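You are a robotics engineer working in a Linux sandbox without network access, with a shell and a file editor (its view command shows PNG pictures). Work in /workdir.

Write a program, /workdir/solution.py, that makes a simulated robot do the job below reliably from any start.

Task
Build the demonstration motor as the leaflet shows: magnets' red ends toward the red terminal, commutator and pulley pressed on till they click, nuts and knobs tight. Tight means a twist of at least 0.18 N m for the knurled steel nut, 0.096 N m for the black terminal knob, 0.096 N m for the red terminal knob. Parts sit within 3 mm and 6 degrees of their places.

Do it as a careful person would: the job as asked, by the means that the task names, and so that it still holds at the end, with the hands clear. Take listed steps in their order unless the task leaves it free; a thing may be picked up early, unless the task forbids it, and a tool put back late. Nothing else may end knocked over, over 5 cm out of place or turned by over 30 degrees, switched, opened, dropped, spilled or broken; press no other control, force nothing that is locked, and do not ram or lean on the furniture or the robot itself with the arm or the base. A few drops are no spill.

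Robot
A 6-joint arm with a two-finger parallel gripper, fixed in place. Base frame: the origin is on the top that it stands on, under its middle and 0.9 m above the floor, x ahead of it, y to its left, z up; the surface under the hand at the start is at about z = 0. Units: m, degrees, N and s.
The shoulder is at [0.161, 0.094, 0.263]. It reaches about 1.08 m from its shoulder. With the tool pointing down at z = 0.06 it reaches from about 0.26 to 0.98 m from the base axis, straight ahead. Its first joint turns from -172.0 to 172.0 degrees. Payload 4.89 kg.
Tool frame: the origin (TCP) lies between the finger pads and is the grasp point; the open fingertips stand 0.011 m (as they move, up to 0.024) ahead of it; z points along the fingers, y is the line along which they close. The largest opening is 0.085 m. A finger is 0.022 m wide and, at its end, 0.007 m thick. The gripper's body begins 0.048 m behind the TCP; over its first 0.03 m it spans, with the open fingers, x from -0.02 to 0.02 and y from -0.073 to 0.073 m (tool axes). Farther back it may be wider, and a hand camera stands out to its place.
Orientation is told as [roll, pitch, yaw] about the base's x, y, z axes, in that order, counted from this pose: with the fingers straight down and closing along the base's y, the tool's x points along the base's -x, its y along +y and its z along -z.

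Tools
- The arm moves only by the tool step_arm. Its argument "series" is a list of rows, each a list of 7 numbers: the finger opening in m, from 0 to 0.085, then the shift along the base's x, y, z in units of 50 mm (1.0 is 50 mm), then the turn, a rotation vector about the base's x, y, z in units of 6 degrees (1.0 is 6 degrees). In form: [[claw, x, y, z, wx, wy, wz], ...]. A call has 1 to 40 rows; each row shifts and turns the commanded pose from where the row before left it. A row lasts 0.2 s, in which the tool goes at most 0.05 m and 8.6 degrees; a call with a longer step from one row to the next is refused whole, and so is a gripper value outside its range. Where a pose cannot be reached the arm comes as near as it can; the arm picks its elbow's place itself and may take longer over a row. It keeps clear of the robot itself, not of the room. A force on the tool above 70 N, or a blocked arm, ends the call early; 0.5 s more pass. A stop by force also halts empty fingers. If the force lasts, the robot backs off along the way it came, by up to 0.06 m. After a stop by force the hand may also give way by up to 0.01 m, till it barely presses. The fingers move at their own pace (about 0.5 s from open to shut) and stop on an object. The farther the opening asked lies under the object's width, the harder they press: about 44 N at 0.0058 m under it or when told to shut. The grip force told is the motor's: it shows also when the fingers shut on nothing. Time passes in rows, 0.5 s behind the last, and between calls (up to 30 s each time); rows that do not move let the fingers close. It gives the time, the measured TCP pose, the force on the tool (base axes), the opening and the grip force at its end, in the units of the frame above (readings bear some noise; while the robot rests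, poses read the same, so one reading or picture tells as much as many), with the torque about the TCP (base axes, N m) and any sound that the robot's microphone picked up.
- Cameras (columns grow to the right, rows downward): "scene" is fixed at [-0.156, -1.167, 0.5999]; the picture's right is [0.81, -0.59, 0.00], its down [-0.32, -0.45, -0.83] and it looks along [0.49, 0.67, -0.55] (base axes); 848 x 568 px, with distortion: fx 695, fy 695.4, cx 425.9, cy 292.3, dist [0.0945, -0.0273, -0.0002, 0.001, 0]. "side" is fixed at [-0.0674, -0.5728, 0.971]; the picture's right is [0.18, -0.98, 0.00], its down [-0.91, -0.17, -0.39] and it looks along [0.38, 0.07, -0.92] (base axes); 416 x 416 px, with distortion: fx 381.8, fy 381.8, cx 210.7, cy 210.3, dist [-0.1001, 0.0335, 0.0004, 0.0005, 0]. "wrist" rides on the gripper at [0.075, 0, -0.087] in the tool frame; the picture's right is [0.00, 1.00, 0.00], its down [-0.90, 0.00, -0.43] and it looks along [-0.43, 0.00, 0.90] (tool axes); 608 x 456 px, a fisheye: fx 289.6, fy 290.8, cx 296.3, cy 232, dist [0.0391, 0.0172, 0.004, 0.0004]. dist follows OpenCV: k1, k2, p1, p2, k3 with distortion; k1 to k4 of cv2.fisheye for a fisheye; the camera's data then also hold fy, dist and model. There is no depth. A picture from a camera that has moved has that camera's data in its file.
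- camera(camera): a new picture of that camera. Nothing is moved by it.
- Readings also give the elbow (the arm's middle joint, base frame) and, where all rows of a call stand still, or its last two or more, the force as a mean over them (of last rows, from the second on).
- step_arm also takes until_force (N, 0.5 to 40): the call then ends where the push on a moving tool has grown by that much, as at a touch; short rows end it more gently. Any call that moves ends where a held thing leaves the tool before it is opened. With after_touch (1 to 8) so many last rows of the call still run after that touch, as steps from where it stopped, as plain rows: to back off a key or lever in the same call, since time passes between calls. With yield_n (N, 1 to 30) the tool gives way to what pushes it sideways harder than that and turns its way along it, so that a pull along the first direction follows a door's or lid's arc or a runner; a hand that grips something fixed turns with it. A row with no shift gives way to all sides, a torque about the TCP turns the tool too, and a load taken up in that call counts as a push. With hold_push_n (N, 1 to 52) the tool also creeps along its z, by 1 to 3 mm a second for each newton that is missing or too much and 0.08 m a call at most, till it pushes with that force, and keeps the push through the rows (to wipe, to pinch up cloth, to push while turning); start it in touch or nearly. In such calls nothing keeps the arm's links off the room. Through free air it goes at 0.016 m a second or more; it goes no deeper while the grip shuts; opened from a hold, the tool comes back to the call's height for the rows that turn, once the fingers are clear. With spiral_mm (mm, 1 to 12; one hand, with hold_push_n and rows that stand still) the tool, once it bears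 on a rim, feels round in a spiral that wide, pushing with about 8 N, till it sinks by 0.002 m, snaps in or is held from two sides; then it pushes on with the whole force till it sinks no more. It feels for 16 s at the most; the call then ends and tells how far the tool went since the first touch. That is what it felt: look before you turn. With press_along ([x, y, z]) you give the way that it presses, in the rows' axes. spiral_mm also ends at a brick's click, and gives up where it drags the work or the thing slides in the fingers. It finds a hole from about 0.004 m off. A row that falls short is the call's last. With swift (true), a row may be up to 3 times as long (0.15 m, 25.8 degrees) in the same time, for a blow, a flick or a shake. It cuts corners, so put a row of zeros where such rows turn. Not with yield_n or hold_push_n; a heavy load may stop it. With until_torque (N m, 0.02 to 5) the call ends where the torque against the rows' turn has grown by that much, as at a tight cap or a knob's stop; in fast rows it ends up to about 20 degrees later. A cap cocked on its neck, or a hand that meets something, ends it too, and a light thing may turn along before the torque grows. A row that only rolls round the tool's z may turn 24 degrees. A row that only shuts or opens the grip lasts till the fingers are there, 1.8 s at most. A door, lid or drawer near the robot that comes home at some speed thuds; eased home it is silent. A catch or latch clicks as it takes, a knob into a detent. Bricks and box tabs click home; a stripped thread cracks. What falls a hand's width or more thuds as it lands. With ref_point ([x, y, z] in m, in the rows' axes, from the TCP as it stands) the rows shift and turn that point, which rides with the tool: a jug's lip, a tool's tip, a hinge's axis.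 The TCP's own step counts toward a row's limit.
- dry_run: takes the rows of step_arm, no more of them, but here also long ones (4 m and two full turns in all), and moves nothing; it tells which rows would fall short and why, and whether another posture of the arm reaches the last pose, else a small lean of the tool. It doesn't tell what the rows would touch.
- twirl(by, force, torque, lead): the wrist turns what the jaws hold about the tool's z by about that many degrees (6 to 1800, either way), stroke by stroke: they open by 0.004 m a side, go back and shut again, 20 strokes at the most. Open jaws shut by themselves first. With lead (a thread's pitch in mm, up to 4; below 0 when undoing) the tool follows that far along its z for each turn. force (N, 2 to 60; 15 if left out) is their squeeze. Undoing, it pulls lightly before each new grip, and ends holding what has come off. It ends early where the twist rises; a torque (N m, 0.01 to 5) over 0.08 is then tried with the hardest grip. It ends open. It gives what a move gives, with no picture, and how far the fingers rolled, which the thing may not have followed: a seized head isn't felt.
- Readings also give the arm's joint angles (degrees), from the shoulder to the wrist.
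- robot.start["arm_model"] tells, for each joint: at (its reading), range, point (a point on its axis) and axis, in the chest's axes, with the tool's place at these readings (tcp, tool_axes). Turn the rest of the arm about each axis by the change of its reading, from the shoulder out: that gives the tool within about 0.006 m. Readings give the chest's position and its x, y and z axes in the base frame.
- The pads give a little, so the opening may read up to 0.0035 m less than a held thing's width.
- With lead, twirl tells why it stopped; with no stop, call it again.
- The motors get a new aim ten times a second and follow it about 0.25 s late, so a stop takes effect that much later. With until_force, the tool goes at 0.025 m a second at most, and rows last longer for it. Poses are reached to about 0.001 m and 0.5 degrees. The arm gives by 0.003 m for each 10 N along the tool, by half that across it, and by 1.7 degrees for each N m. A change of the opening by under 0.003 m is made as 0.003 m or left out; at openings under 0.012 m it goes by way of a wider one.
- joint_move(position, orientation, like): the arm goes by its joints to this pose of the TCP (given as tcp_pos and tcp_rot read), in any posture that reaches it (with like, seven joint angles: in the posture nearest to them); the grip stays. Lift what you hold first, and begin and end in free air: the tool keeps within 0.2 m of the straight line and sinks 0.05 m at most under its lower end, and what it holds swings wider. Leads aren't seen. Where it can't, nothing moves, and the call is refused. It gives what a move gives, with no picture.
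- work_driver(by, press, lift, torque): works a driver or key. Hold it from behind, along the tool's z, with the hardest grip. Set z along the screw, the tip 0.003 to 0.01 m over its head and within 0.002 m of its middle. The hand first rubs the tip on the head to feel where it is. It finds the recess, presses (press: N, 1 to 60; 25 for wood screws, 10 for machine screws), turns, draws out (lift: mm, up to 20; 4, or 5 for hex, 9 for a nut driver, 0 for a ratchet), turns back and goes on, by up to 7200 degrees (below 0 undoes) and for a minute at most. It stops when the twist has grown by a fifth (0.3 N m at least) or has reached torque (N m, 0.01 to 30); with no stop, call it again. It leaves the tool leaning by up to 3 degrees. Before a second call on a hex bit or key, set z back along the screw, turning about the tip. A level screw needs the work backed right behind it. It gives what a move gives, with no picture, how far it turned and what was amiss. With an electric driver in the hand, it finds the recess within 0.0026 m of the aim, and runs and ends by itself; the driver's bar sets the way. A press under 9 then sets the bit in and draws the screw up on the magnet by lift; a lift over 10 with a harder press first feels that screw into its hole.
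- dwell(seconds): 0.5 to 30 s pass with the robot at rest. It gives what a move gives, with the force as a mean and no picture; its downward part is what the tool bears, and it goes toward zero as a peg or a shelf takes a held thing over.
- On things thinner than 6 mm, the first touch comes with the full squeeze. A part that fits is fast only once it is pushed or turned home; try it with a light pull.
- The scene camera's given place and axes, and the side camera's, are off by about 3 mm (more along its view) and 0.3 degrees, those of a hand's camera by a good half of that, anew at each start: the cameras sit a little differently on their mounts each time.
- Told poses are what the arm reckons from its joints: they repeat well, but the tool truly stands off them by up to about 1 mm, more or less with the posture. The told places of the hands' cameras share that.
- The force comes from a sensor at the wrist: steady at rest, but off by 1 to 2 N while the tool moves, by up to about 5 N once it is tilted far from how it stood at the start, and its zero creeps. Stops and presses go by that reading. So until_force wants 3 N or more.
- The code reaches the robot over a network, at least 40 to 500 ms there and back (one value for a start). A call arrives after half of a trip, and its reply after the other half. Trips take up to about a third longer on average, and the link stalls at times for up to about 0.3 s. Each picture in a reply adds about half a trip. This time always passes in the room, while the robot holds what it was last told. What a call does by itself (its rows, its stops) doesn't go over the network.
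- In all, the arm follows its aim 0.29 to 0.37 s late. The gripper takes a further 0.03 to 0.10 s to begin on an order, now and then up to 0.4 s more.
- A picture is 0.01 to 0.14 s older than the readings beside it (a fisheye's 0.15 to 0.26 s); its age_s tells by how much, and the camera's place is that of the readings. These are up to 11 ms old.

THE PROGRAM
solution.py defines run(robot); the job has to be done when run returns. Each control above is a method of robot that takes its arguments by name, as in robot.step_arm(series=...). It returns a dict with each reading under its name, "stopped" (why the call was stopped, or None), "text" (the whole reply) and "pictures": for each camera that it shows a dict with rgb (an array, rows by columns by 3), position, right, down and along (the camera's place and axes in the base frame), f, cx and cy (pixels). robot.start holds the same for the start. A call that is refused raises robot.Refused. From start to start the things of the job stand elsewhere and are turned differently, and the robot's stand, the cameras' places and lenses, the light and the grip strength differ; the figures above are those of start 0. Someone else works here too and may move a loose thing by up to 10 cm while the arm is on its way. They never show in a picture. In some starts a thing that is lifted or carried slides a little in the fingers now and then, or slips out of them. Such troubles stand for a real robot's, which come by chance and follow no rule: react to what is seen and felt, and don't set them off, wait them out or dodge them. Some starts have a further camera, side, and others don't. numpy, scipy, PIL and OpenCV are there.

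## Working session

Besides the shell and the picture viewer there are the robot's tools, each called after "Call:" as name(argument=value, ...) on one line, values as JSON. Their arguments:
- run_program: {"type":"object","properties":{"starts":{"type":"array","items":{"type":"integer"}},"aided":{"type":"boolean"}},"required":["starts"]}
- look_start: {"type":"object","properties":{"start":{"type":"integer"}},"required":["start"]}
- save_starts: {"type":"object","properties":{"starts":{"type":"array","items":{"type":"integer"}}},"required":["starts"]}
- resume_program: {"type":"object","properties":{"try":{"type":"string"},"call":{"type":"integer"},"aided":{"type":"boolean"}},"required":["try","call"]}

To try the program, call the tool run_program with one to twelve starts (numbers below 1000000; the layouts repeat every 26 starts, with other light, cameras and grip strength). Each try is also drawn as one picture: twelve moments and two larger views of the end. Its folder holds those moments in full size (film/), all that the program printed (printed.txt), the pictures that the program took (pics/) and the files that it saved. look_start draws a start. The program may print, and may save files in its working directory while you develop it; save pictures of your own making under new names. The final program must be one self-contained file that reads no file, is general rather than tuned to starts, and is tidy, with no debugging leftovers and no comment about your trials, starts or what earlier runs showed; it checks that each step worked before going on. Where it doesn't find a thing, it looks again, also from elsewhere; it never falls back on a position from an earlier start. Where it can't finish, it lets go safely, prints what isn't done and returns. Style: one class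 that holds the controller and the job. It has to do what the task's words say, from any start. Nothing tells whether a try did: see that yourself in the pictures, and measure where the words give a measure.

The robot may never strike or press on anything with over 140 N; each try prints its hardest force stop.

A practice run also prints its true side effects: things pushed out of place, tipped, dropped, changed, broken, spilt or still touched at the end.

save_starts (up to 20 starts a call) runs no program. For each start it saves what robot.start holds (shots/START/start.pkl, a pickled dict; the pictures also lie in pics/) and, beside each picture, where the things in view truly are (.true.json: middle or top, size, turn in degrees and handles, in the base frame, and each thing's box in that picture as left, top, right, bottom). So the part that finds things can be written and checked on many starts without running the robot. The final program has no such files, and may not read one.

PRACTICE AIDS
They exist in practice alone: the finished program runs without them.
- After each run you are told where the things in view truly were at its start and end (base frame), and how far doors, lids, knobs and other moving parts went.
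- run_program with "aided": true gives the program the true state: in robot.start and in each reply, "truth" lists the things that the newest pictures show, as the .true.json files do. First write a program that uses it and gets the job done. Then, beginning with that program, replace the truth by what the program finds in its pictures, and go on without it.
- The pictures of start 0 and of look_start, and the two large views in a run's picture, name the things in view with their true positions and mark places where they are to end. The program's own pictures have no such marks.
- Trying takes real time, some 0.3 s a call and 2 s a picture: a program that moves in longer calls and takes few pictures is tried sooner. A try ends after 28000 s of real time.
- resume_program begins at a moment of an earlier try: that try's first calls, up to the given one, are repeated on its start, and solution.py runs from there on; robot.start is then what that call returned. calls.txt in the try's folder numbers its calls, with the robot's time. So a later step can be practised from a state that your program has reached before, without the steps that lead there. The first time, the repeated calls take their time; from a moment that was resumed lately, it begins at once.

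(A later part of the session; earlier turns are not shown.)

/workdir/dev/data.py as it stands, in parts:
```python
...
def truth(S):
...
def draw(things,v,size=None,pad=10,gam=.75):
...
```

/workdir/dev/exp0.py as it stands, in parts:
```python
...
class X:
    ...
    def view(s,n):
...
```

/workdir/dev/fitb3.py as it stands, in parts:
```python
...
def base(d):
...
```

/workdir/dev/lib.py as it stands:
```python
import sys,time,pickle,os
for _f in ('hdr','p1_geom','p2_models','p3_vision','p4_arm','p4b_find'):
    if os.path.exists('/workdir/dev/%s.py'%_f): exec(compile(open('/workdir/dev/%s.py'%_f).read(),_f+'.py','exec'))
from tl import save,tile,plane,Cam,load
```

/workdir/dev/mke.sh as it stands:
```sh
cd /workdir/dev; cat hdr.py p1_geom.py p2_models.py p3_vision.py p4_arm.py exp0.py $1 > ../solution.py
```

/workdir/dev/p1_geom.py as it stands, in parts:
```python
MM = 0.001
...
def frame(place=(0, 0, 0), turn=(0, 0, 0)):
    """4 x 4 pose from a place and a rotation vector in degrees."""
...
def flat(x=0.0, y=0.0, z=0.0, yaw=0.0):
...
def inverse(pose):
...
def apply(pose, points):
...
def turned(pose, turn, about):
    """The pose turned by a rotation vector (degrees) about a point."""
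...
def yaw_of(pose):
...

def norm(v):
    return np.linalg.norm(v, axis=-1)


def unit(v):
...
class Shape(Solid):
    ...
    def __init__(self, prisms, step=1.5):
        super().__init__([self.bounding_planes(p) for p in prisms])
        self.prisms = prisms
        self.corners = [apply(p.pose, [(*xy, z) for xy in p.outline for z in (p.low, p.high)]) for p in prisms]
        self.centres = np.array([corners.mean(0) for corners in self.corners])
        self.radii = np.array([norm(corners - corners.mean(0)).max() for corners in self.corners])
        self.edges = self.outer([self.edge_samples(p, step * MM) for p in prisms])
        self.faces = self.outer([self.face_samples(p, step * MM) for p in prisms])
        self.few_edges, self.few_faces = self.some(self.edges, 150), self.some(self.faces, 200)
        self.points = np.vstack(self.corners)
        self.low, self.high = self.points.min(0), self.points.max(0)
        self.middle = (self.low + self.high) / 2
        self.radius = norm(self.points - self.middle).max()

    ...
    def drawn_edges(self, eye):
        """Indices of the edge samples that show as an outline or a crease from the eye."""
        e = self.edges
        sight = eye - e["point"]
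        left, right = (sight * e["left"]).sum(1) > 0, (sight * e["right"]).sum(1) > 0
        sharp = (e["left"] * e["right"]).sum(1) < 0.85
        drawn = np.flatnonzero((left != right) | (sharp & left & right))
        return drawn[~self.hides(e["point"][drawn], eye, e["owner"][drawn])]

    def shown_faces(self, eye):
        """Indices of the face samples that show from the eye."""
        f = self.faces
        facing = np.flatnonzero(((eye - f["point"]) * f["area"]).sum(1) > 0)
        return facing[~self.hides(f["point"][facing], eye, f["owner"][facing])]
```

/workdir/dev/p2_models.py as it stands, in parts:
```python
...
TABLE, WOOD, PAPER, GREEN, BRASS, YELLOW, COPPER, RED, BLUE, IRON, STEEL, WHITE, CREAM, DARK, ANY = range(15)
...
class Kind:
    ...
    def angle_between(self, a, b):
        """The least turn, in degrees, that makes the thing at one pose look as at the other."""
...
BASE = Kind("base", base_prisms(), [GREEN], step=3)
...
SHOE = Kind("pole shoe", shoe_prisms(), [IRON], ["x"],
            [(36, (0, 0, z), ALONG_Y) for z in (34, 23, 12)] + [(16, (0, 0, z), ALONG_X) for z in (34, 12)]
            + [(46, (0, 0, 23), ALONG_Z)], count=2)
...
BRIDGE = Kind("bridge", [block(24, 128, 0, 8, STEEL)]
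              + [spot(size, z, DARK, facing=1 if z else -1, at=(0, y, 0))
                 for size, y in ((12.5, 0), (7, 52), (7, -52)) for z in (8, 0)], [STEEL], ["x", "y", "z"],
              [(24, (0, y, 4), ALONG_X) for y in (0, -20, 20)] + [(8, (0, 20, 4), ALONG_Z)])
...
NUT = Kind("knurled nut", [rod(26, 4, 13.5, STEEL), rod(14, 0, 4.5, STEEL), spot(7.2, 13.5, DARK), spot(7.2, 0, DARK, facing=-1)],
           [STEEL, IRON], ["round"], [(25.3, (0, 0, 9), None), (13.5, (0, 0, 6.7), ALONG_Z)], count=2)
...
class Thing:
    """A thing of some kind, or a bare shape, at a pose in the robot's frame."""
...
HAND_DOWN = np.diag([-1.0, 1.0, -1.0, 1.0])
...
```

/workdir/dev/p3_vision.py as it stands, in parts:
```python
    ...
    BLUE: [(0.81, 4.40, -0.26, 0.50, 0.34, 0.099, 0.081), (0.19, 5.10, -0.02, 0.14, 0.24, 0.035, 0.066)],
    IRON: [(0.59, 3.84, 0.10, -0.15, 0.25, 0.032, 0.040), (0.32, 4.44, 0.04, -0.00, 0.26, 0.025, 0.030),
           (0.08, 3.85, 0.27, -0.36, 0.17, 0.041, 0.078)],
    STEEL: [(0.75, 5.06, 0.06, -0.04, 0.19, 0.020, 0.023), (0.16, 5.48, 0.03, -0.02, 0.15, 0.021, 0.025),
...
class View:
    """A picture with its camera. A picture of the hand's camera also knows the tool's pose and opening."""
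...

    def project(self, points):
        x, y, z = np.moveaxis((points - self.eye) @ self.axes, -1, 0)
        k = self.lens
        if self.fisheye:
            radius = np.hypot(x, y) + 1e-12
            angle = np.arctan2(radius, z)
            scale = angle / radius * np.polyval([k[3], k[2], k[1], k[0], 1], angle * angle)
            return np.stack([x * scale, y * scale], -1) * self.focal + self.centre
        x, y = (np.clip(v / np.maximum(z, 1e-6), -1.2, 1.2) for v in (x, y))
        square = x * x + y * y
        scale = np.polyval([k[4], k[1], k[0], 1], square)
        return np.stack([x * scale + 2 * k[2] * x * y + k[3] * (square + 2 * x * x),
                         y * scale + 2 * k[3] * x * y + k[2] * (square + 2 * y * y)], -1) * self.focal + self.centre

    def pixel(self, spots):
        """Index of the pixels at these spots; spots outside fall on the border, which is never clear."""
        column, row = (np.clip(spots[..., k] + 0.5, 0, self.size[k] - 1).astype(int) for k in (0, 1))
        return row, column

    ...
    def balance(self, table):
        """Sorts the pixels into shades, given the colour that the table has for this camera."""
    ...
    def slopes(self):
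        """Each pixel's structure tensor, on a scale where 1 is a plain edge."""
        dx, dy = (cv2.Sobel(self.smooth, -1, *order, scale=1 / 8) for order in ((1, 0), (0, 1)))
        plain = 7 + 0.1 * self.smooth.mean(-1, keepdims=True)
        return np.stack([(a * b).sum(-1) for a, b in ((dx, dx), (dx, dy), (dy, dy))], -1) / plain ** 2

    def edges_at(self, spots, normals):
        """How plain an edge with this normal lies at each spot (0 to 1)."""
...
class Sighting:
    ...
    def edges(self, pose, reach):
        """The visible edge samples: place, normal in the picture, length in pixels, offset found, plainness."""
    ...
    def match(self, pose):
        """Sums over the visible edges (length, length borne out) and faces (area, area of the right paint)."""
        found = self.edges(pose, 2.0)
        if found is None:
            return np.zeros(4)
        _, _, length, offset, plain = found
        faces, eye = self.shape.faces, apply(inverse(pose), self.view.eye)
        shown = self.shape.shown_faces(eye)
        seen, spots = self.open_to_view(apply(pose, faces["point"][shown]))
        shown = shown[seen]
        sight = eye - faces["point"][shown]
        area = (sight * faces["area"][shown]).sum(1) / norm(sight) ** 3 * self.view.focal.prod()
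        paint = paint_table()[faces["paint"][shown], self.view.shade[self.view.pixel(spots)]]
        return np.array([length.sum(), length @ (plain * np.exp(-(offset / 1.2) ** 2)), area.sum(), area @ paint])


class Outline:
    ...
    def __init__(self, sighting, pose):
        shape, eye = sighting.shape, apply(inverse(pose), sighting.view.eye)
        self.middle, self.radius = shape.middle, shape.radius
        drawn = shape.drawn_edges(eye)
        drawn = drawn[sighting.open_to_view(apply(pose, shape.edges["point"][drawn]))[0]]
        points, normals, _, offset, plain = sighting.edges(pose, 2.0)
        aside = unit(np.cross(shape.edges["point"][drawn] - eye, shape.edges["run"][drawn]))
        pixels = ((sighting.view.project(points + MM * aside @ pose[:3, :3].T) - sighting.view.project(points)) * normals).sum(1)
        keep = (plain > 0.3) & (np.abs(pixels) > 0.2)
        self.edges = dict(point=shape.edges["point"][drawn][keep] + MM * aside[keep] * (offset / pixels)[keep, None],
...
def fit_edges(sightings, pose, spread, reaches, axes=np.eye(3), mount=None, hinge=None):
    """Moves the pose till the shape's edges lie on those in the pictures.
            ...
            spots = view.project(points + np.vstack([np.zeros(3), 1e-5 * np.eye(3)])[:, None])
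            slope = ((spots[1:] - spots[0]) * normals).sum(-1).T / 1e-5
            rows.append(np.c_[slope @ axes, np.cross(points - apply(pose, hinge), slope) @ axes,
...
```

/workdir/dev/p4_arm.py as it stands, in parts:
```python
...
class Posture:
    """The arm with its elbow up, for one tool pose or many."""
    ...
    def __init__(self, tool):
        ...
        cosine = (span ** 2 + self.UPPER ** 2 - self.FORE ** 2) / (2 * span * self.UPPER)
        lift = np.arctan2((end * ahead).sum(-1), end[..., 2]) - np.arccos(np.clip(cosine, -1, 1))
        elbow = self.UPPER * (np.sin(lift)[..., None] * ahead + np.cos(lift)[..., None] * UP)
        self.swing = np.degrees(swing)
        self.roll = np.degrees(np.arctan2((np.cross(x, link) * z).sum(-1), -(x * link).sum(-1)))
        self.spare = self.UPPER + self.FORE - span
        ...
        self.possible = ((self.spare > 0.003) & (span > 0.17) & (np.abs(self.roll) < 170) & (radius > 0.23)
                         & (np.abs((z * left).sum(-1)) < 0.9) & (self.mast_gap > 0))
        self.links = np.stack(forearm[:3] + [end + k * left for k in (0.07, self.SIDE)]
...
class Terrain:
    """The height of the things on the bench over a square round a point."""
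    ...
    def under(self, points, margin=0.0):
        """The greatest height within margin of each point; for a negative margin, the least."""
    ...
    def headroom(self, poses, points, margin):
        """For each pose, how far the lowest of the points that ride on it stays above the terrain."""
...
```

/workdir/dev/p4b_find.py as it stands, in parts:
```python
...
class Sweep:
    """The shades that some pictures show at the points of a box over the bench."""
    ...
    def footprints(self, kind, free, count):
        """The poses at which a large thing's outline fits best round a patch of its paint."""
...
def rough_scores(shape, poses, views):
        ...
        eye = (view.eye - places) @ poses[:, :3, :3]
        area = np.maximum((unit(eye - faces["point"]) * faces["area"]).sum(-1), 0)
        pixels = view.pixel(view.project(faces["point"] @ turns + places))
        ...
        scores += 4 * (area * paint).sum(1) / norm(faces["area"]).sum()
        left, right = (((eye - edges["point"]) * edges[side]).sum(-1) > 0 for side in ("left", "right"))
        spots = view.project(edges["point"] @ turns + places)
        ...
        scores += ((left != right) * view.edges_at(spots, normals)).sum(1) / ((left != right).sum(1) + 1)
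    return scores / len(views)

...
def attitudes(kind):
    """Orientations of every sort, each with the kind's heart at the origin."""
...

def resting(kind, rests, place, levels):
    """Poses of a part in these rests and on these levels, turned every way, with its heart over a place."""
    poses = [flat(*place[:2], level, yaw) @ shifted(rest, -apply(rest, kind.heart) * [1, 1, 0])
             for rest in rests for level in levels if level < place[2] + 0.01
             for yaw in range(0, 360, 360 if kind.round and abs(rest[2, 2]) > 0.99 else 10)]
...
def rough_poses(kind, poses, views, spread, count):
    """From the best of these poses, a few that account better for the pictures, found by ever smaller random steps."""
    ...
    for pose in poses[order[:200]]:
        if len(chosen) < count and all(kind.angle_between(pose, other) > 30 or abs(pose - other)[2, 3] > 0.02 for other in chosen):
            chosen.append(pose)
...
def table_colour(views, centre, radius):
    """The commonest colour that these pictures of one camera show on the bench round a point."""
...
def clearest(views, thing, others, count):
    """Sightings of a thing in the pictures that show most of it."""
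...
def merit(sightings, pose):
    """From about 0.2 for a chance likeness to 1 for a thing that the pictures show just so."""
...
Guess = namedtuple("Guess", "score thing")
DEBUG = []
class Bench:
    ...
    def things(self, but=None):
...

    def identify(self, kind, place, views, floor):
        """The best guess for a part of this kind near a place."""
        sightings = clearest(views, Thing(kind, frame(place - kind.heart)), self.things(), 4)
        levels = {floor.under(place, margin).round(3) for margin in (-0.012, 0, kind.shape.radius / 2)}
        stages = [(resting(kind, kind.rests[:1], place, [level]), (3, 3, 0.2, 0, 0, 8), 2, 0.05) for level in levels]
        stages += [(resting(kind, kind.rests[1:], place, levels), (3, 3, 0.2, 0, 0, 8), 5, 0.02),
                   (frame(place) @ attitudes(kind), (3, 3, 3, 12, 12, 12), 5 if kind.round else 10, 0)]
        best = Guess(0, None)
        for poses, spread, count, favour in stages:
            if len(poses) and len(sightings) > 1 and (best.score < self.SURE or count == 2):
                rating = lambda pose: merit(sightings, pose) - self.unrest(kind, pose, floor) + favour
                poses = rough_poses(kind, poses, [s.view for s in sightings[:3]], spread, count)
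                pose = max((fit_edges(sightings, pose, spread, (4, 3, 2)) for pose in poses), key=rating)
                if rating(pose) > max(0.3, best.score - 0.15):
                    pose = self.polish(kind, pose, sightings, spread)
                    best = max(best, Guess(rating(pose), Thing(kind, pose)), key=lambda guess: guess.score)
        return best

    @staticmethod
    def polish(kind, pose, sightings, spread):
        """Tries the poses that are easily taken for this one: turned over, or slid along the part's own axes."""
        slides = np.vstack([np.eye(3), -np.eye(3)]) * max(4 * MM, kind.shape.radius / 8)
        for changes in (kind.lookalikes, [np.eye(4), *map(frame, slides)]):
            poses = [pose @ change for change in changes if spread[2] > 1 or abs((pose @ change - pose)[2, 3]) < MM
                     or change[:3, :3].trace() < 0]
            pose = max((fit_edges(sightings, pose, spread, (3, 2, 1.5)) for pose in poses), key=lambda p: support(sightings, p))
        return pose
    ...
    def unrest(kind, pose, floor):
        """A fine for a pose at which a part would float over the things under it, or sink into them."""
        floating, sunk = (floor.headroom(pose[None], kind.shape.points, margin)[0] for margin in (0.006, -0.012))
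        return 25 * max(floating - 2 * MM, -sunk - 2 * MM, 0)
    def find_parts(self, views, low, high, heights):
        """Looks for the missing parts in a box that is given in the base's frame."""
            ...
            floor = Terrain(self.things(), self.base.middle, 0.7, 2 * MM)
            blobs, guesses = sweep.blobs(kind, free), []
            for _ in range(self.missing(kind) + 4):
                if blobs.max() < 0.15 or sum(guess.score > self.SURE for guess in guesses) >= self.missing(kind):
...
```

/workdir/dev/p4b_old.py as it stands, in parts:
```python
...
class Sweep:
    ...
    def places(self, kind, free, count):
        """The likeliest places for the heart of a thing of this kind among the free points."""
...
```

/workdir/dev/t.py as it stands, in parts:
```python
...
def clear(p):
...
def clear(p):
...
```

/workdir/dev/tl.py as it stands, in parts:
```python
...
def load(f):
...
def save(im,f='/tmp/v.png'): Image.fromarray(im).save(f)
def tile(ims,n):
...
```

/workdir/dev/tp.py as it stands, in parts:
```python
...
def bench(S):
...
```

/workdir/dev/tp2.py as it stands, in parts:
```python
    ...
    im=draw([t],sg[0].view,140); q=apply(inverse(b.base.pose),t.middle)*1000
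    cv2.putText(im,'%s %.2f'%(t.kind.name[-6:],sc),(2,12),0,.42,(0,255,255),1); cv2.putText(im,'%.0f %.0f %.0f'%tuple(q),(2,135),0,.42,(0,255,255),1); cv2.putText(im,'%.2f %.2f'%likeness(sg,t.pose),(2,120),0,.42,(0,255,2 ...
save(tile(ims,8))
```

View /tmp/v.png

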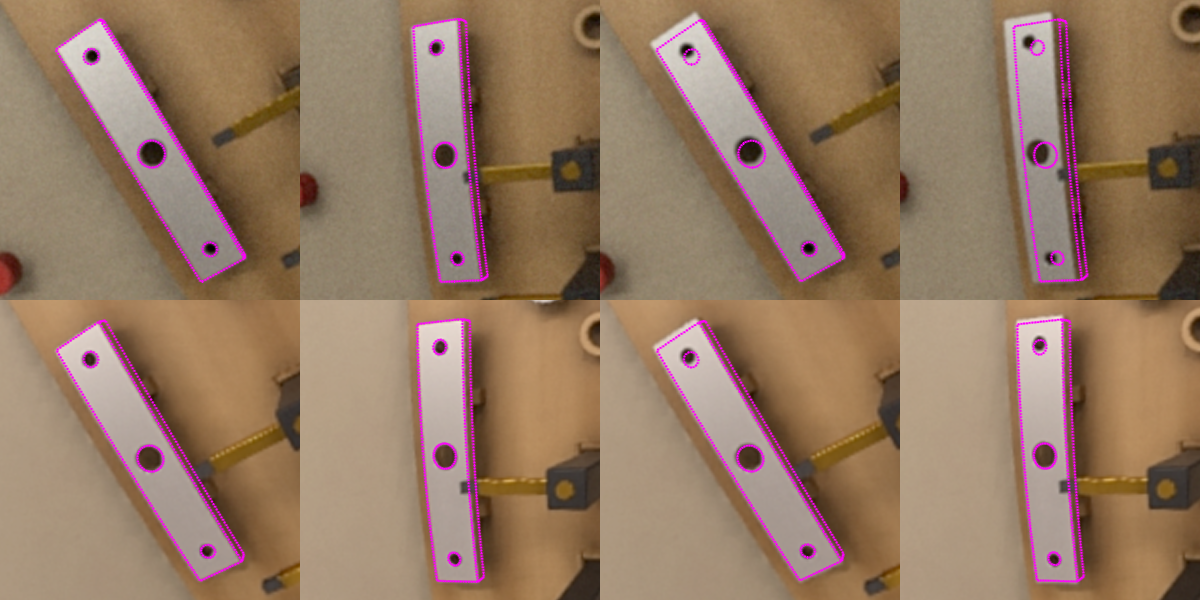

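```bash
cd /workdir/dev; python - <<'EOF'
s=open('p1_geom.py').read()
s=s.replace('''def norm(v):
    return np.linalg.norm(v, axis=-1)
''','''def dot(a, b):
    return np.einsum("...i,...i", a, b)


def norm(v):
    return np.sqrt(dot(v, v))
''')
s=s.replace('''(sight * e["left"]).sum(1) > 0, (sight * e["right"]).sum(1) > 0''','''dot(sight, e["left"]) > 0, dot(sight, e["right"]) > 0''')
s=s.replace('''(e["left"] * e["right"]).sum(1) < 0.85''','''dot(e["left"], e["right"]) < 0.85''')
s=s.replace('''((eye - f["point"]) * f["area"]).sum(1) > 0''','''dot(eye - f["point"], f["area"]) > 0''')
open('p1_geom.py','w').write(s)
s=open('p3_vision.py').read()
a=s.index("    def project(self"); b=s.index("    def pixel(self")
s=s[:a]+'''    def project(self, points):
        seen = (points - self.eye) @ self.axes
        x, y, z, k = seen[..., 0], seen[..., 1], seen[..., 2], self.lens
        if self.fisheye:
            radius = np.sqrt(x * x + y * y) + 1e-12
            angle = np.arctan2(radius, z)
            square = angle * angle
            scale = angle / radius * (1 + square * (k[0] + square * (k[1] + square * (k[2] + square * k[3]))))
            x, y = x * scale, y * scale
        else:
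            x, y = (np.clip(v / np.maximum(z, 1e-6), -1.2, 1.2) for v in (x, y))
            square = x * x + y * y
            scale = 1 + square * (k[0] + square * (k[1] + square * k[4])) + 2 * (k[2] * y + k[3] * x)
            x, y = x * scale + k[3] * square, y * scale + k[2] * square
        return np.stack([x * self.focal[0] + self.centre[0], y * self.focal[1] + self.centre[1]], -1)

'''+s[b:]
s=s.replace('''(sight * faces["area"][shown]).sum(1)''','''dot(sight, faces["area"][shown])''')
s=s.replace('''((spots[1:] - spots[0]) * normals).sum(-1).T''','''dot(spots[1:] - spots[0], normals).T''')
s=s.replace('''((sighting.view.project(points + MM * aside @ pose[:3, :3].T) - sighting.view.project(points)) * normals).sum(1)''','''dot(sighting.view.project(points + MM * aside @ pose[:3, :3].T) - sighting.view.project(points), normals)''')
s=s.replace('''[(a * b).sum(-1) for a, b in''','''[dot(a, b) for a, b in''')
open('p3_vision.py','w').write(s)
s=open('p4b_find.py').read()
s=s.replace('''np.maximum((unit(eye - faces["point"]) * faces["area"]).sum(-1), 0)''','''np.maximum(dot(unit(eye - faces["point"]), faces["area"]), 0)''')
a=s.index("        left, right = (((eye - edges"); b=s.index("    return scores / len(views)")
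s=s[:a]+'''        left, right = (eye[:, 0] @ edges[side].T > dot(edges["point"], edges[side]) for side in ("left", "right"))
        which, edge = np.nonzero(left != right)
        spots, ends = (view.project((points[edge, None] @ turns[which] + places[which])[:, 0])
                       for points in (edges["point"], edges["point"] + edges["run"]))
        plain = view.edges_at(spots, unit(ends - spots)[:, ::-1] * [1, -1])
        scores += np.bincount(which, plain, len(poses)) / (np.bincount(which, minlength=len(poses)) + 1)
'''+s[b:]
s=s.replace("if level < place[2] + 0.01","if level < place[2] + 0.02")
open('p4b_find.py','w').write(s)
s=open('p4_arm.py').read()
s=s.replace("(end * ahead).sum(-1)","dot(end, ahead)").replace("(np.cross(x, link) * z).sum(-1), -(x * link).sum(-1)","dot(np.cross(x, link), z), -dot(x, link)").replace("(z * left).sum(-1)","dot(z, left)")
open('p4_arm.py','w').write(s)
EOF
export OMP_NUM_THREADS=1; (python tp.py 28 31 33 41 > /tmp/a.txt 2>&1 &  python tp.py 46 48 49 > /tmp/b.txt 2>&1; wait); cat /tmp/a.txt /tmp/b.txt
```

```text
28 53s n39 idge 0.67, gnet 0.86, gnet 0.84, otor 0.74, lder 0.69, lder 0.66, llar 0.63, llar 0.61, shoe 0.78, lley 0.74 t0,  nut 0.60,  nut 0.58, ator 0.62, knob 0.83 t0, knob 0.74, bush 0.80,  cup 0.74,  MISSING ['pole shoe'] rej [('knob', 0.48), (' nut', 0.56), (' nut', 0.43), (' nut', 0.51)]
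31 36s n28 idge 0.61 BAD(idge d8 t0/0 a0), gnet 0.89, gnet 0.89, otor 0.70, lder 0.73, lder 0.71, llar 0.64, llar 0.64, shoe 0.84, shoe 0.76, lley 0.82 t0,  nut 0.80,  nut 0.77, ator 0.74, knob 0.80 t0, knob 0.78, bush 0.79,  cup 0.80,   [] rej []
33 35s n31 idge 0.67, gnet 0.93, gnet 0.92, otor 0.81, lder 0.80, lder 0.77, llar 0.74, llar 0.73, shoe 0.82, shoe 0.58 BAD(shoe d11 t0/61 a97), lley 0.77 t0,  nut 0.79,  nut 0.69, ator 0.73, knob 0.90 t0, knob 0.81, bush 0.86,  cup 0.82,   [] rej [('idge', 0.47)]
41 27s n30 idge 0.68 BAD(idge d8 t0/0 a1), gnet 0.90, gnet 0.88, otor 0.84, lder 0.82, lder 0.79, llar 0.71, llar 0.70, shoe 0.84, shoe 0.82, lley 0.75 t0,  nut 0.63,  nut 0.49 BAD(idge d51 t0/0 a0), ator 0.71, knob 0.89 t0, knob 0.84, bush 0.75,  cup 0.77,   [] rej [(' nut', 0.46), (' nut', 0.44), (' nut', 0.45)]
46 40s n33 idge 0.64 BAD(idge d7 t0/0 a0), gnet 0.89, gnet 0.88, otor 0.71, lder 0.76, lder 0.74, llar 0.72, llar 0.68, shoe 0.87, shoe 0.70, lley 0.84 t0,  nut 0.76,  nut 0.73, ator 0.64, knob 0.87 t0, knob 0.78, bush 0.80,  cup 0.76,   [] rej []
48 39s n35 idge 0.67 BAD(idge d2 t7/0 a7), gnet 0.86, gnet 0.80, otor 0.68, lder 0.70, lder 0.69, llar 0.65, llar 0.64, shoe 0.78, shoe 0.78, lley 0.78 t0,  nut 0.67,  nut 0.62, ator 0.67, knob 0.77 t0, knob 0.76, bush 0.71,  cup 0.74,   [] rej [(' nut', 0.54), (' nut', 0.49), ('ator', 0.42)]
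49 33s n31 idge 0.63, gnet 0.91, gnet 0.88, otor 0.80, lder 0.79, lder 0.76, llar 0.78, llar 0.72, shoe 0.81, shoe 0.79, lley 0.68 t55,  nut 0.76,  nut 0.72, ator 0.76, knob 0.87 t0, knob 0.81, bush 0.74,  cup 0.85,   [] rej []
```

```bash
cd /workdir/dev; python - <<'EOF'
s=open('p4b_find.py').read()
a=s.index("    def identify"); b=s.index("    @staticmethod\n    def polish")
s=s[:a]+'''    def identify(self, kind, place, views, floor):
        """The best guess for a part of this kind near a place: upright, else in another rest, else any way round."""
        sightings = clearest(views, Thing(kind, frame(place - kind.heart)), self.things(), 4)
        best = Guess(0, None)
        for rests, count, favour in ((kind.rests[:1], 3, 0.05), (kind.rests[1:], 5, 0.02), (None, 5 if kind.round else 10, 0)):
            spread, centre = (3, 3, 0.2, 0, 0, 8) if rests else (3, 3, 3, 12, 12, 12), place
            for _ in range(2):
                if len(sightings) < 2 or best.score > self.SURE:
                    break
                poses = resting(kind, rests, centre, floor) if rests else frame(centre) @ attitudes(kind)
                if not len(poses):
                    break
                poses = rough_poses(kind, poses, [s.view for s in sightings[:3]], spread, count)
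                poses = [fit_edges(sightings, pose, spread, (4, 3, 2)) for pose in poses]
                rating = lambda pose: merit(sightings, pose) - self.unrest(kind, pose, floor) + favour
                pose = max(poses, key=rating)
                if rating(pose) < max(0.3, best.score - 0.15):
                    break
                pose = self.polish(kind, pose, sightings, spread)
                best = max(best, Guess(rating(pose), Thing(kind, pose)), key=lambda guess: guess.score)
                centre, before = apply(pose, kind.heart), centre
                if norm((centre - before)[:2]) < 5 * MM:
                    break
        return best

'''+s[b:]
a=s.index("def resting"); b=s.index("    poses = [flat(*place")
s=s[:a]+'''def resting(kind, rests, place, floor):
    """Poses of a part in these rests on the floor, turned every way, with its heart over a place."""
    levels = {floor.under(place, margin).round(3) for margin in (-0.012, 0, kind.shape.radius / 2)}
'''+s[b:]
s=s.replace("kind.angle_between(pose, other) > 30 or abs(pose - other)[2, 3] > 0.02","kind.angle_between(pose, other) > 30 or abs((pose - other)[2] @ [*kind.heart, 1]) > 4 * MM")
open('p4b_find.py','w').write(s)
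EOF
export OMP_NUM_THREADS=1; (python tp.py 28 31 33 41 > /tmp/a.txt 2>&1 &  python tp.py 46 48 49 > /tmp/b.txt 2>&1; wait); cat /tmp/a.txt /tmp/b.txt
```

```text
28 39s n35 idge 0.68, gnet 0.86, gnet 0.84, otor 0.74, lder 0.68, lder 0.66, llar 0.62, llar 0.61, shoe 0.78, lley 0.74 t0,  nut 0.60,  nut 0.58, ator 0.62, knob 0.83 t0, knob 0.74, bush 0.80,  cup 0.74,  MISSING ['pole shoe'] rej [('knob', 0.48), ('llar', 0.42), (' nut', 0.56), (' nut', 0.42), (' nut', 0.5)]
31 39s n28 idge 0.63, gnet 0.89, gnet 0.88, otor 0.70, lder 0.73, lder 0.71, llar 0.64, llar 0.64, shoe 0.84, shoe 0.76, lley 0.82 t0,  nut 0.80,  nut 0.77, ator 0.74, knob 0.80 t0, knob 0.78, bush 0.79,  cup 0.80,   [] rej []
33 39s n27 idge 0.67, gnet 0.93, gnet 0.92, otor 0.81, lder 0.80, lder 0.77, llar 0.74, llar 0.73, shoe 0.82, shoe 0.80, lley 0.77 t0,  nut 0.79,  nut 0.69, ator 0.73, knob 0.90 t0, knob 0.81, bush 0.86,  cup 0.82,   [] rej [('idge', 0.47)]
41 26s n30 idge 0.71, gnet 0.90, gnet 0.88, otor 0.84, lder 0.83, lder 0.79, llar 0.71, llar 0.70, shoe 0.84, shoe 0.82, lley 0.75 t0,  nut 0.63,  nut 0.52 BAD(idge d50 t90/0 a90), ator 0.71, knob 0.89 t0, knob 0.84, bush 0.75,  cup 0.77,   [] rej [(' nut', 0.5)]
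46 39s n32 idge 0.64 BAD(idge d8 t0/0 a0), gnet 0.89, gnet 0.88, otor 0.71, lder 0.75, lder 0.74, llar 0.72, llar 0.68, shoe 0.87, shoe 0.69, lley 0.84 t0,  nut 0.76,  nut 0.73, ator 0.65, knob 0.87 t0, knob 0.78, bush 0.80,  cup 0.76,   [] rej [('llar', 0.42)]
48 47s n35 idge 0.67 BAD(idge d2 t7/0 a7), gnet 0.86, gnet 0.81, otor 0.68, lder 0.70, lder 0.69, llar 0.65, llar 0.64, shoe 0.78, shoe 0.77, lley 0.78 t0,  nut 0.67,  nut 0.62, ator 0.67, knob 0.77 t0, knob 0.76, bush 0.71,  cup 0.74,   [] rej [(' nut', 0.54), (' nut', 0.49), ('ator', 0.42)]
49 36s n31 idge 0.64, gnet 0.91, gnet 0.88, otor 0.80, lder 0.79, lder 0.76, llar 0.78, llar 0.72, shoe 0.85, shoe 0.81, lley 0.68 t55,  nut 0.76,  nut 0.72, ator 0.76, knob 0.87 t0, knob 0.81, bush 0.74,  cup 0.85,   [] rej []
```

```bash
cd /workdir/dev; python - <<'EOF'
s=open('p4b_find.py').read()
s=s.replace("floor.headroom(pose[None], kind.shape.points, margin)","floor.headroom(pose[None], kind.shape.probes, margin)")
open('p4b_find.py','w').write(s)
s=open('p1_geom.py').read()
s=s.replace('''        self.low, self.high = self.points.min''','''        self.probes = np.vstack([self.points, self.few_faces["point"]])
        self.low, self.high = self.points.min''')
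open('p1_geom.py','w').write(s)
EOF
export OMP_NUM_THREADS=1; (python tp.py 28 41 > /tmp/a.txt 2>&1 &  python tp.py 46 48 > /tmp/b.txt 2>&1; wait); cat /tmp/a.txt /tmp/b.txt
cat > tp6.py <<'EOF'
from tp import *
ims=[]
for S in (28,41,48):
    b,V=bench(S); DEBUG.clear(); b.find_parts(V,b.LOW,b.HIGH,[.008,.017,.026,.035,.046])
    for sc,t in DEBUG:
        if t and t.kind in (NUT,SHOE) and sc>.3:
            im=draw([t],clearest(V,t,b.things(t),4)[0].view,140); q=apply(inverse(b.base.pose),t.middle)*1000
            cv2.putText(im,'%d %s %.2f'%(S,t.kind.name[-4:],sc),(2,12),0,.42,(0,255,255),1); cv2.putText(im,'%.0f %.0f %.0f'%tuple(q),(2,135),0,.42,(0,255,255),1); ims.append(im)
save(tile(ims,8))
EOF
python tp6.py
```

```text
28 45s n35 idge 0.85, gnet 0.86, gnet 0.84, otor 0.74, lder 0.68, lder 0.66, llar 0.62, llar 0.61, shoe 0.78, lley 0.74 t0,  nut 0.60,  nut 0.58, ator 0.62, knob 0.83 t0, knob 0.74, bush 0.80,  cup 0.74,  MISSING ['pole shoe'] rej [('knob', 0.48), ('llar', 0.42), (' nut', 0.56), (' nut', 0.42), (' nut', 0.51)]
41 26s n30 idge 0.85, gnet 0.90, gnet 0.88, otor 0.84, lder 0.83, lder 0.79, llar 0.71, llar 0.70, shoe 0.84, shoe 0.82, lley 0.75 t0,  nut 0.63,  nut 0.52 BAD(idge d50 t90/0 a90), ator 0.71, knob 0.89 t0, knob 0.84, bush 0.75,  cup 0.77,   [] rej [(' nut', 0.41), (' nut', 0.5)]
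46 22s n28 idge 0.76, gnet 0.89, gnet 0.88, otor 0.71, lder 0.75, lder 0.74, llar 0.72, llar 0.68, shoe 0.87, shoe 0.69, lley 0.84 t0,  nut 0.76,  nut 0.73, ator 0.65, knob 0.87 t0, knob 0.78, bush 0.80,  cup 0.76,   [] rej [('llar', 0.42)]
48 28s n31 idge 0.81, gnet 0.86, gnet 0.81, otor 0.68, lder 0.70, lder 0.69, llar 0.65, llar 0.64, shoe 0.78, shoe 0.77, lley 0.78 t0,  nut 0.67,  nut 0.62, ator 0.67, knob 0.77 t0, knob 0.76, bush 0.71,  cup 0.74,   [] rej [(' nut', 0.53), (' nut', 0.49), ('ator', 0.42)]
```

View /tmp/v.png

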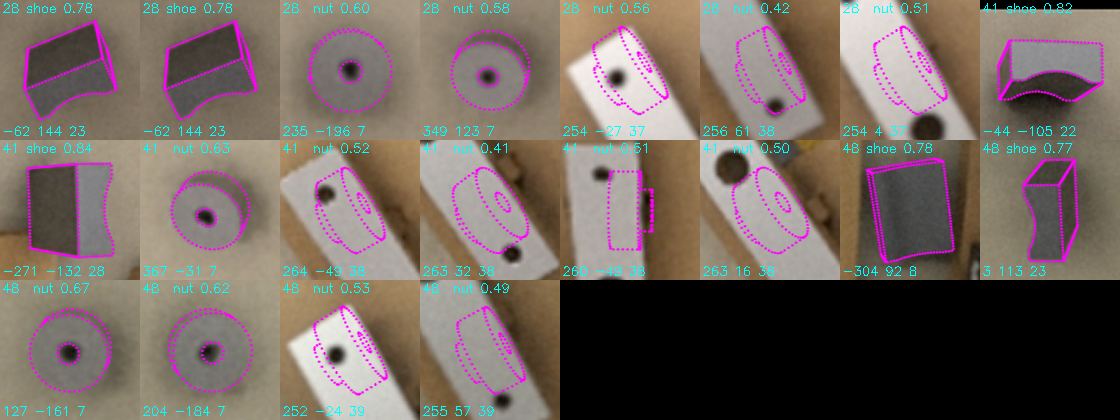

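```bash
cd /workdir/dev; python - <<'EOF'
s=open('p4b_find.py').read()
s=s.replace('''            blobs, guesses = sweep.blobs(kind, free), []
''','''            alike = [thing for thing in self.loose if set(thing.kind.paints) & set(kind.paints)]
            explained = Terrain(alike, self.base.middle, 0.7, 4 * MM).under(sweep.points, 4 * MM) > 0
            blobs, guesses = sweep.blobs(kind, free & ~explained), []
''')
open('p4b_find.py','w').write(s)
s=open('p3_vision.py').read()
s=s.replace('''    IRON: [(0.59, 3.84, 0.10, -0.15, 0.25, 0.032, 0.040), (0.32, 4.44, 0.04, -0.00, 0.26, 0.025, 0.030),
           (0.08, 3.85, 0.27, -0.36, 0.17, 0.041, 0.078)],''','''    IRON: [(0.62, 3.80, 0.10, -0.15, 0.33, 0.036, 0.046), (0.30, 4.44, 0.04, -0.00, 0.30, 0.028, 0.035),
           (0.08, 3.85, 0.27, -0.36, 0.17, 0.041, 0.078)],''')
open('p3_vision.py','w').write(s)
EOF
export OMP_NUM_THREADS=1; (python tp.py 28 35 > /tmp/a.txt 2>&1 &  python tp.py 41 46 > /tmp/b.txt 2>&1; wait); cat /tmp/a.txt /tmp/b.txt
cat > tb2.py <<'EOF'
from data import *
for S in range(26):
    st=pickle.load(open('/workdir/shots/%d/start.pkl'%S,'rb')); t0=time.time()
    T=np.eye(4); T[:3,:3]=Rotation.from_euler('xyz',st['tcp_rot'],degrees=True).as_matrix(); T[:3,3]=st['tcp_pos']; T=T@HAND_DOWN
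    V=[View(p,T if n=='wrist' else None) for n,p in st['pictures'].items()]
    for v in V: v.balance(table_colour([v],np.zeros(3),1.0))
    sw=Sweep(V,np.eye(4),(-1.1,-1.1),(1.1,1.1),.006,[.02]); f=sw.footprints(BASE,True,3)
    th=truth(S); br=[t for t in th if t.kind is BRIDGE]
    print(S,list(st['pictures']),np.round(st['tcp_pos'],2),'sw %.0f'%Posture(T).swing,[(p[:2,3].round(3),round(yaw_of(p))) for p in f],(apply(inverse(f[0]),br[0].middle)*1000).round() if br and f else None,'%.1f'%(time.time()-t0))
EOF
python tb2.py
```

```text
28 40s n35 idge 0.85, gnet 0.86, gnet 0.84, otor 0.74, lder 0.68, lder 0.66, llar 0.62, llar 0.61, shoe 0.79, lley 0.74 t0,  nut 0.60,  nut 0.58, ator 0.62, knob 0.83 t0, knob 0.75, bush 0.80,  cup 0.74,  MISSING ['pole shoe'] rej [('knob', 0.5), ('llar', 0.42)]
35 16s n23 idge 0.86, gnet 0.91, gnet 0.89, otor 0.77, lder 0.84, lder 0.82, llar 0.76, llar 0.74, shoe 0.91, shoe 0.80, lley 0.69 t49,  nut 0.80,  nut 0.77, ator 0.68, knob 0.91 t0, knob 0.86, bush 0.86,  cup 0.86,   [] rej []
41 25s n28 idge 0.85, gnet 0.90, gnet 0.88, otor 0.84, lder 0.83, lder 0.79, llar 0.71, llar 0.70, shoe 0.85, shoe 0.83, lley 0.75 t0,  nut 0.64, ator 0.71, knob 0.89 t0, knob 0.84, bush 0.75,  cup 0.77,  MISSING ['knurled nut'] rej []
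46 20s n28 idge 0.77, gnet 0.89, gnet 0.88, otor 0.71, lder 0.76, lder 0.74, llar 0.72, llar 0.68, shoe 0.88, shoe 0.71, lley 0.84 t0,  nut 0.76,  nut 0.73, ator 0.65, knob 0.87 t0, knob 0.79, bush 0.80,  cup 0.76,   [] rej [('llar', 0.42)]
0 ['scene', 'wrist', 'side'] [ 0.43 -0.2   0.27] sw -47 [(array([ 0.28, -0.52]), 90), (array([ 0.28, -0.45]), 90), (array([ 0.28, -0.6 ]), 90)] [-251.  -37.   22.] 1.7
1 ['scene', 'wrist', 'side'] [ 0.09 -0.51  0.32] sw -102 [(array([ 0.23, -0.63]), 90), (array([ 0.23, -0.55]), 90), (array([ 0.23, -0.7 ]), 90)] [-249.  -41.   22.] 1.1
2 ['scene', 'wrist', 'side'] [-0.06  0.49  0.31] sw 88 [(array([0.24, 0.57]), 44), (array([0.2 , 0.53]), 44), (array([0.29, 0.62]), 44)] [256.  24.  22.] 1.1
3 ['scene', 'wrist', 'side'] [ 0.5  -0.4   0.32] sw -56 [(array([ 0.57, -0.18]), 134), (array([ 0.52, -0.13]), 136), (array([ 0.62, -0.22]), 134)] [-248.  -44.   22.] 1.0
4 ['scene', 'wrist', 'side'] [ 0.48 -0.28  0.35] sw -49 [(array([ 0.23, -0.67]), 90), (array([ 0.23, -0.6 ]), 90), (array([ 0.23, -0.75]), 90)] [-253.  -49.   22.] 1.1
5 ['scene', 'wrist', 'side'] [ 0.48 -0.2   0.27] sw -42 [(array([ 0.28, -0.57]), 90), (array([ 0.28, -0.5 ]), 92), (array([ 0.28, -0.64]), 90)] [-253.  -37.   22.] 1.0
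6 ['scene', 'wrist', 'side'] [0.45 0.03 0.25] sw -16 [(array([ 0.64, -0.31]), 134), (array([ 0.59, -0.27]), 136), (array([ 0.69, -0.36]), 134)] [-244.  -38.   22.] 1.1
7 ['scene', 'wrist', 'side'] [ 0.52 -0.23  0.32] sw -42 [(array([ 0.23, -0.57]), 90), (array([ 0.23, -0.5 ]), 90), (array([ 0.23, -0.64]), 90)] [-258.  -39.   22.] 1.0
8 ['scene', 'wrist', 'side'] [ 0.2  -0.57  0.25] sw -90 [(array([ 0.64, -0.31]), 134), (array([ 0.59, -0.27]), 136), (array([ 0.69, -0.36]), 134)] [-236.  -31.   22.] 1.2
9 ['scene', 'wrist', 'side'] [ 0.33 -0.35  0.28] sw -70 [(array([ 0.28, -0.63]), 90), (array([ 0.28, -0.55]), 90), (array([ 0.28, -0.7 ]), 90)] [-276.  -33.   22.] 1.1
10 ['scene', 'wrist', 'side'] [ 0.51 -0.07  0.34] sw -26 [(array([ 0.57, -0.17]), 136), (array([ 0.53, -0.12]), 134), (array([ 0.62, -0.22]), 136)] [-252.  -40.   22.] 1.2
11 ['scene', 'wrist', 'side'] [ 0.3  -0.57  0.33] sw -80 [(array([ 0.6 , -0.21]), 136), (array([ 0.56, -0.16]), 136), (array([ 0.65, -0.25]), 136)] [-257.  -32.   22.] 1.2
12 ['scene', 'wrist', 'side'] [-0.1  -0.77  0.29] sw -112 [(array([ 0.23, -0.62]), 90), (array([ 0.23, -0.69]), 88), (array([ 0.23, -0.55]), 88)] [-296.   71.   22.] 1.1
13 ['scene', 'wrist', 'side'] [-0.14 -0.76  0.31] sw -114 [(array([ 0.28, -0.53]), 90), (array([ 0.28, -0.6 ]), 90), (array([ 0.28, -0.46]), 90)] [-245.  -37.   22.] 1.0
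14 ['scene', 'wrist', 'side'] [0.42 0.08 0.29] sw -8 [(array([ 0.64, -0.24]), 134), (array([ 0.59, -0.19]), 136), (array([ 0.69, -0.29]), 134)] [-271.  -49.   22.] 1.1
15 ['scene', 'wrist', 'side'] [ 0.51 -0.28  0.34] sw -46 [(array([ 0.64, -0.31]), 136), (array([ 0.59, -0.27]), 136), (array([ 0.69, -0.36]), 134)] [-269.    5.   22.] 1.0
16 ['scene', 'wrist', 'side'] [ 0.49 -0.42  0.29] sw -57 [(array([ 0.28, -0.63]), 90), (array([ 0.28, -0.55]), 94), (array([ 0.28, -0.7 ]), 86)] [-276.   -8.   22.] 1.4
17 ['scene', 'wrist', 'side'] [ 0.45 -0.24  0.26] sw -49 [(array([ 0.23, -0.62]), 90), (array([ 0.23, -0.55]), 90), (array([ 0.23, -0.69]), 90)] [-288.   74.   22.] 1.1
18 ['scene', 'wrist', 'side'] [-0.01 -0.56  0.33] sw -111 [(array([ 0.23, -0.63]), 90), (array([ 0.23, -0.55]), 90), (array([ 0.23, -0.7 ]), 90)] [-249.  -35.   22.] 1.3
19 ['scene', 'wrist', 'side'] [ 0.39 -0.45  0.34] sw -68 [(array([ 0.64, -0.31]), 134), (array([ 0.69, -0.36]), 136), (array([ 0.59, -0.27]), 134)] [-283.   -8.   22.] 1.0
20 ['scene', 'wrist', 'side'] [ 0.31 -0.35  0.29] sw -73 [(array([ 0.64, -0.31]), 136), (array([ 0.59, -0.27]), 136), (array([ 0.69, -0.36]), 136)] [-266.  -40.   22.] 1.2
21 ['scene', 'wrist', 'side'] [ 0.21 -0.53  0.32] sw -89 [(array([ 0.23, -0.63]), 90), (array([ 0.23, -0.7 ]), 88), (array([ 0.23, -0.55]), 92)] [-249.  -41.   22.] 1.3
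22 ['scene', 'wrist', 'side'] [0.62 0.05 0.34] sw -9 [(array([ 0.6 , -0.28]), 134), (array([ 0.56, -0.23]), 136), (array([ 0.65, -0.33]), 134)] [-260.  -29.   22.] 1.1
23 ['scene', 'wrist', 'side'] [ 0.04 -0.57  0.29] sw -105 [(array([ 0.23, -0.63]), 90), (array([ 0.23, -0.7 ]), 90), (array([ 0.23, -0.55]), 90)] [-249.  -41.   22.] 1.2
24 ['scene', 'wrist', 'side'] [ 0.53 -0.27  0.26] sw -44 [(array([ 0.64, -0.31]), 136), (array([ 0.59, -0.27]), 134), (array([ 0.69, -0.36]), 136)] [-242.  -31.   22.] 1.1
25 ['scene', 'wrist', 'side'] [ 0.1  -0.43  0.25] sw -103 [(array([ 0.23, -0.62]), 90), (array([ 0.23, -0.69]), 86), (array([ 0.23, -0.55]), 94)] [-255.  -41.   22.] 1.2
```

```bash
cd /workdir/dev; python - <<'EOF'
from data import *
for S in (1,12,13,18,23,25):
    st=pickle.load(open('/workdir/shots/%d/start.pkl'%S,'rb'))
    T=np.eye(4); T[:3,:3]=Rotation.from_euler('xyz',st['tcp_rot'],degrees=True).as_matrix(); T[:3,3]=st['tcp_pos']; T=T@HAND_DOWN
    P=np.array([turned(T,(0,0,a),(.06,0,0)) for a in range(0,20,3)]); p=Posture(P)
    print(S,st['joint angles'],st['tcp_rot'],p.swing[0].round(),p.roll[0].round(),(p.mast_gap*1000).round(),p.spare[0].round(3))
EOF
ls ../runs; grep -n -m12 -i "tcp_pos\|joint ang\|short\|body" ../runs/008_start27/calls.txt ../runs/008_start27/printed.txt 2>/dev/null | cut -c1-300; head -c 1500 ../runs/023_start0/printed.txt
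```

```text
1 [-102.5, 2.1, 0.0, 105.9, 108.0, 90.0, -102.5] [0.0, 0.0, 0.0] -102.0 -102.0 [35. 46. 54. 63. 71. 80. 87.] 0.324
12 [-111.5, 42.1, 0.0, 54.5, 96.6, 90.0, -111.5] [0.0, 0.0, -0.1] -112.0 -111.0 [11. 24. 36. 49. 61. 74. 86.] 0.091
13 [-114.3, 42.3, 0.0, 51.7, 94.0, 90.0, -114.3] [0.0, 0.0, 0.0] -114.0 -114.0 [ 1. 13. 25. 38. 50. 63. 76.] 0.082
18 [-111.2, 9.8, 0.0, 96.3, 106.1, 90.0, -111.2] [0.0, 0.0, 0.0] -111.0 -111.0 [-4.  8. 20. 30. 37. 44. 51.] 0.272
23 [-105.4, 12.6, 0.0, 99.5, 112.1, 90.0, -105.3] [0.0, 0.0, -0.1] -105.0 -105.0 [14. 22. 30. 38. 47. 56. 64.] 0.288
25 [-103.4, -4.2, 0.0, 124.3, 120.2, 90.0, -103.3] [0.0, 0.0, -0.1] -103.0 -103.0 [17. 30. 42. 54. 66. 77. 88.] 0.434
003_start7
004_start0
005_start1
005_start2
005_start3
005_start4
005_start5
005_start6
006_start0
007_start0
008_start27
008_start28
008_start31
008_start33
008_start35
008_start39
008_start41
008_start45
008_start46
008_start48
008_start49
008_start50
009_start0
010_start0
011_start0
012_start0
013_start0
014_start0
015_start0
016_start0
017_start0
018_start0
019_start0
020_start0
021_start0
022_start0
023_start0
../runs/008_start27/printed.txt:2:["out of reach, approached as far as the arm can: row 1 (row 1: the arm would meet the robot's body; short by 0.034 m and 0.0 degrees)"] None
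../runs/008_start27/printed.txt:3:["out of reach, approached as far as the arm can: row 1 (row 1: the arm would meet the robot's body; short by 0.044 m and 0.0 degrees)"] None
../runs/008_start27/printed.txt:4:["out of reach, approached as far as the arm can: row 1 (row 1: the arm would meet the robot's body; short by 0.043 m and 0.0 degrees)"] None
../runs/008_start27/printed.txt:5:["out of reach, approached as far as the arm can: row 1 (row 1: the arm would meet the robot's body; short by 0.044 m and 6.0 degrees)"] None
../runs/008_start27/printed.txt:6:["out of reach, approached as far as the arm can: row 1 (row 1: the arm would meet the robot's body; short by 0.044 m and 4.0 degrees)"] None
../runs/008_start27/printed.txt:7:["out of reach, approached as far as the arm can: row 1 (row 1: the arm would meet the robot's body; short by 0.043 m and 0.0 degrees)"] None
../runs/008_start27/printed.txt:8:["out of reach, approached as far as the arm can: row 1 (row 1: the arm would meet the robot's body; short by 0.042 m and 0.0 degrees)"] None
../runs/008_start27/printed.txt:9:["out of reach, approached as far as the arm can: row 1 (row 1: the arm would meet the robot's body; short by 0.043 m and 0.0 degrees)"] None
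../runs/008_start27/printed.txt:10:["out of reach, approached as far as the arm can: row 1 (row 1: the arm would meet the robot's body; short by 0.045 m and 2.0 degrees)"] None
../runs/008_start27/printed.txt:11:["out of reach, approached as far as the arm can: row 1 (row 1: the arm would meet the robot's body; short by 0.043 m and 2.0 degrees)"] None
../runs/008_start27/printed.txt:12:["out of reach, approached as far as the arm can: row 1 (row 1: the arm would meet the robot's body; short by 0.043 m and 0.0 degrees)"] None
../runs/008_start27/printed.txt:13:["out of reach, approached as far as the arm can: row 1 (row 1: the arm would meet the robot's body; short by 0.045 m and 0.0 degrees)"] None
0.02 [-99, -106, -109, -109, -112, -114, -116, -120, -127, None, None, None]
0.1 [-112, -106, -108, -115, -109, -109, -112, -114, -117, -123, None, None]
0.2 [-112, -108, -107, -114, -115, -111, -109, -111, -113, -116, -123, None]
0.3 [-111, -108, -106, -112, -115, -114, -110, -109, -111, -114, -119, None]
0.4 [-111, -108, -106, -111, -115, -115, -113, -109, -111, -113, -121, 'he shoulder)']
-100 [0.32, 0.298, 0.3, 0.286, 0.267, 0.222, None]
-80 [0.286, 0.284, 0.286, 0.286, 0.266, 0.221, None]
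-60 [0.286, 0.284, 0.286, 0.286, 0.266, 0.221, None]
-40 [0.286, 0.284, 0.286, 0.286, 0.266, 0.221, None]
-20 [0.286, 0.284, 0.286, 0.284, 0.266, 0.221, None]
0 [0.286, 0.284, 0.286, 0.284, 0.266, 0.221, None]
30 [0.286, 0.284, 0.286, 0.286, 0.266, 0.267, 0.298]
60 [0.286, 0.284, 0.286, 0.286, 0.266, 0.33, 0.379]
90 ["robot's body", "robot's body", "robot's body", "robot's body", "robot's body", "robot's body", "robot's body"]
```

```bash
cd /workdir/dev; head -c 600 ../runs/008_start27/printed.txt; head -c 700 ../runs/008_start27/calls.txt; ls ../runs/008_start27 ../runs/008_start27/pics | head -20; python - <<'EOF'
from data import *
L=pickle.load(open('/workdir/runs/008_start27/log.pkl','rb')); print(L['am']['tcp'] if 'tcp' in L['am'] else L['am'], L['B'])
for d in L['views'][:4]:
    p=Posture(d['tool']); print(d['tool'][:3,3],p.swing,p.mast_gap)
EOF
```

```text
base (4937.322265625, np.float64(0.2280000000000011), np.float64(-0.6239999999999997), 87) [np.float32(0.0), np.float32(6.397461)]
["out of reach, approached as far as the arm can: row 1 (row 1: the arm would meet the robot's body; short by 0.034 m and 0.0 degrees)"] None
["out of reach, approached as far as the arm can: row 1 (row 1: the arm would meet the robot's body; short by 0.044 m and 0.0 degrees)"] None
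["out of reach, approached as far as the arm can: row 1 (row 1: the arm would meet the robot's body; short by 0.043 m and 0.0 degrees)"] None
["out of reach, approached as far as the ar1 2.5 s step_arm
2 3.7 s step_arm
3 4.0 s camera
4 5.4 s step_arm
5 5.8 s camera
6 7.1 s step_arm
7 7.5 s camera
8 8.9 s step_arm
9 9.3 s camera
10 10.7 s step_arm
11 11.1 s camera
12 12.6 s step_arm
13 12.9 s camera
14 14.3 s step_arm
15 14.8 s camera
16 16.2 s step_arm
17 16.5 s camera
18 17.9 s step_arm
19 18.2 s camera
20 19.6 s step_arm
21 19.9 s camera
22 21.3 s step_arm
23 21.7 s camera
24 23.1 s step_arm
25 23.5 s camera
26 24.8 s step_arm
27 25.2 s camera
../runs/008_start27:
calls.txt
film
film.png
log.pkl
pics
printed.txt
solution.py

../runs/008_start27/pics:
000_scene.json
000_scene.png
000_side.json
000_side.png
000_wrist.json
000_wrist.png
003_wrist.json
003_wrist.png
006_wrist.json
006_wrist.png
[-0.3703, -0.6818, 0.1712] [[-0.05  1.    0.    0.23]
 [-1.   -0.05  0.   -0.62]
 [ 0.    0.    1.    0.  ]
 [ 0.    0.    0.    1.  ]]
[-0.37 -0.68  0.43] -131.7902734477472 -0.0021472830056147307
[-0.37 -0.68  0.43] -131.7902734477472 -0.0021472830056147307
[-0.37 -0.68  0.43] -131.7902734477472 -0.0021472830056147307
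[-0.37 -0.68  0.43] -131.7902734477472 -0.0021472830056147307
```

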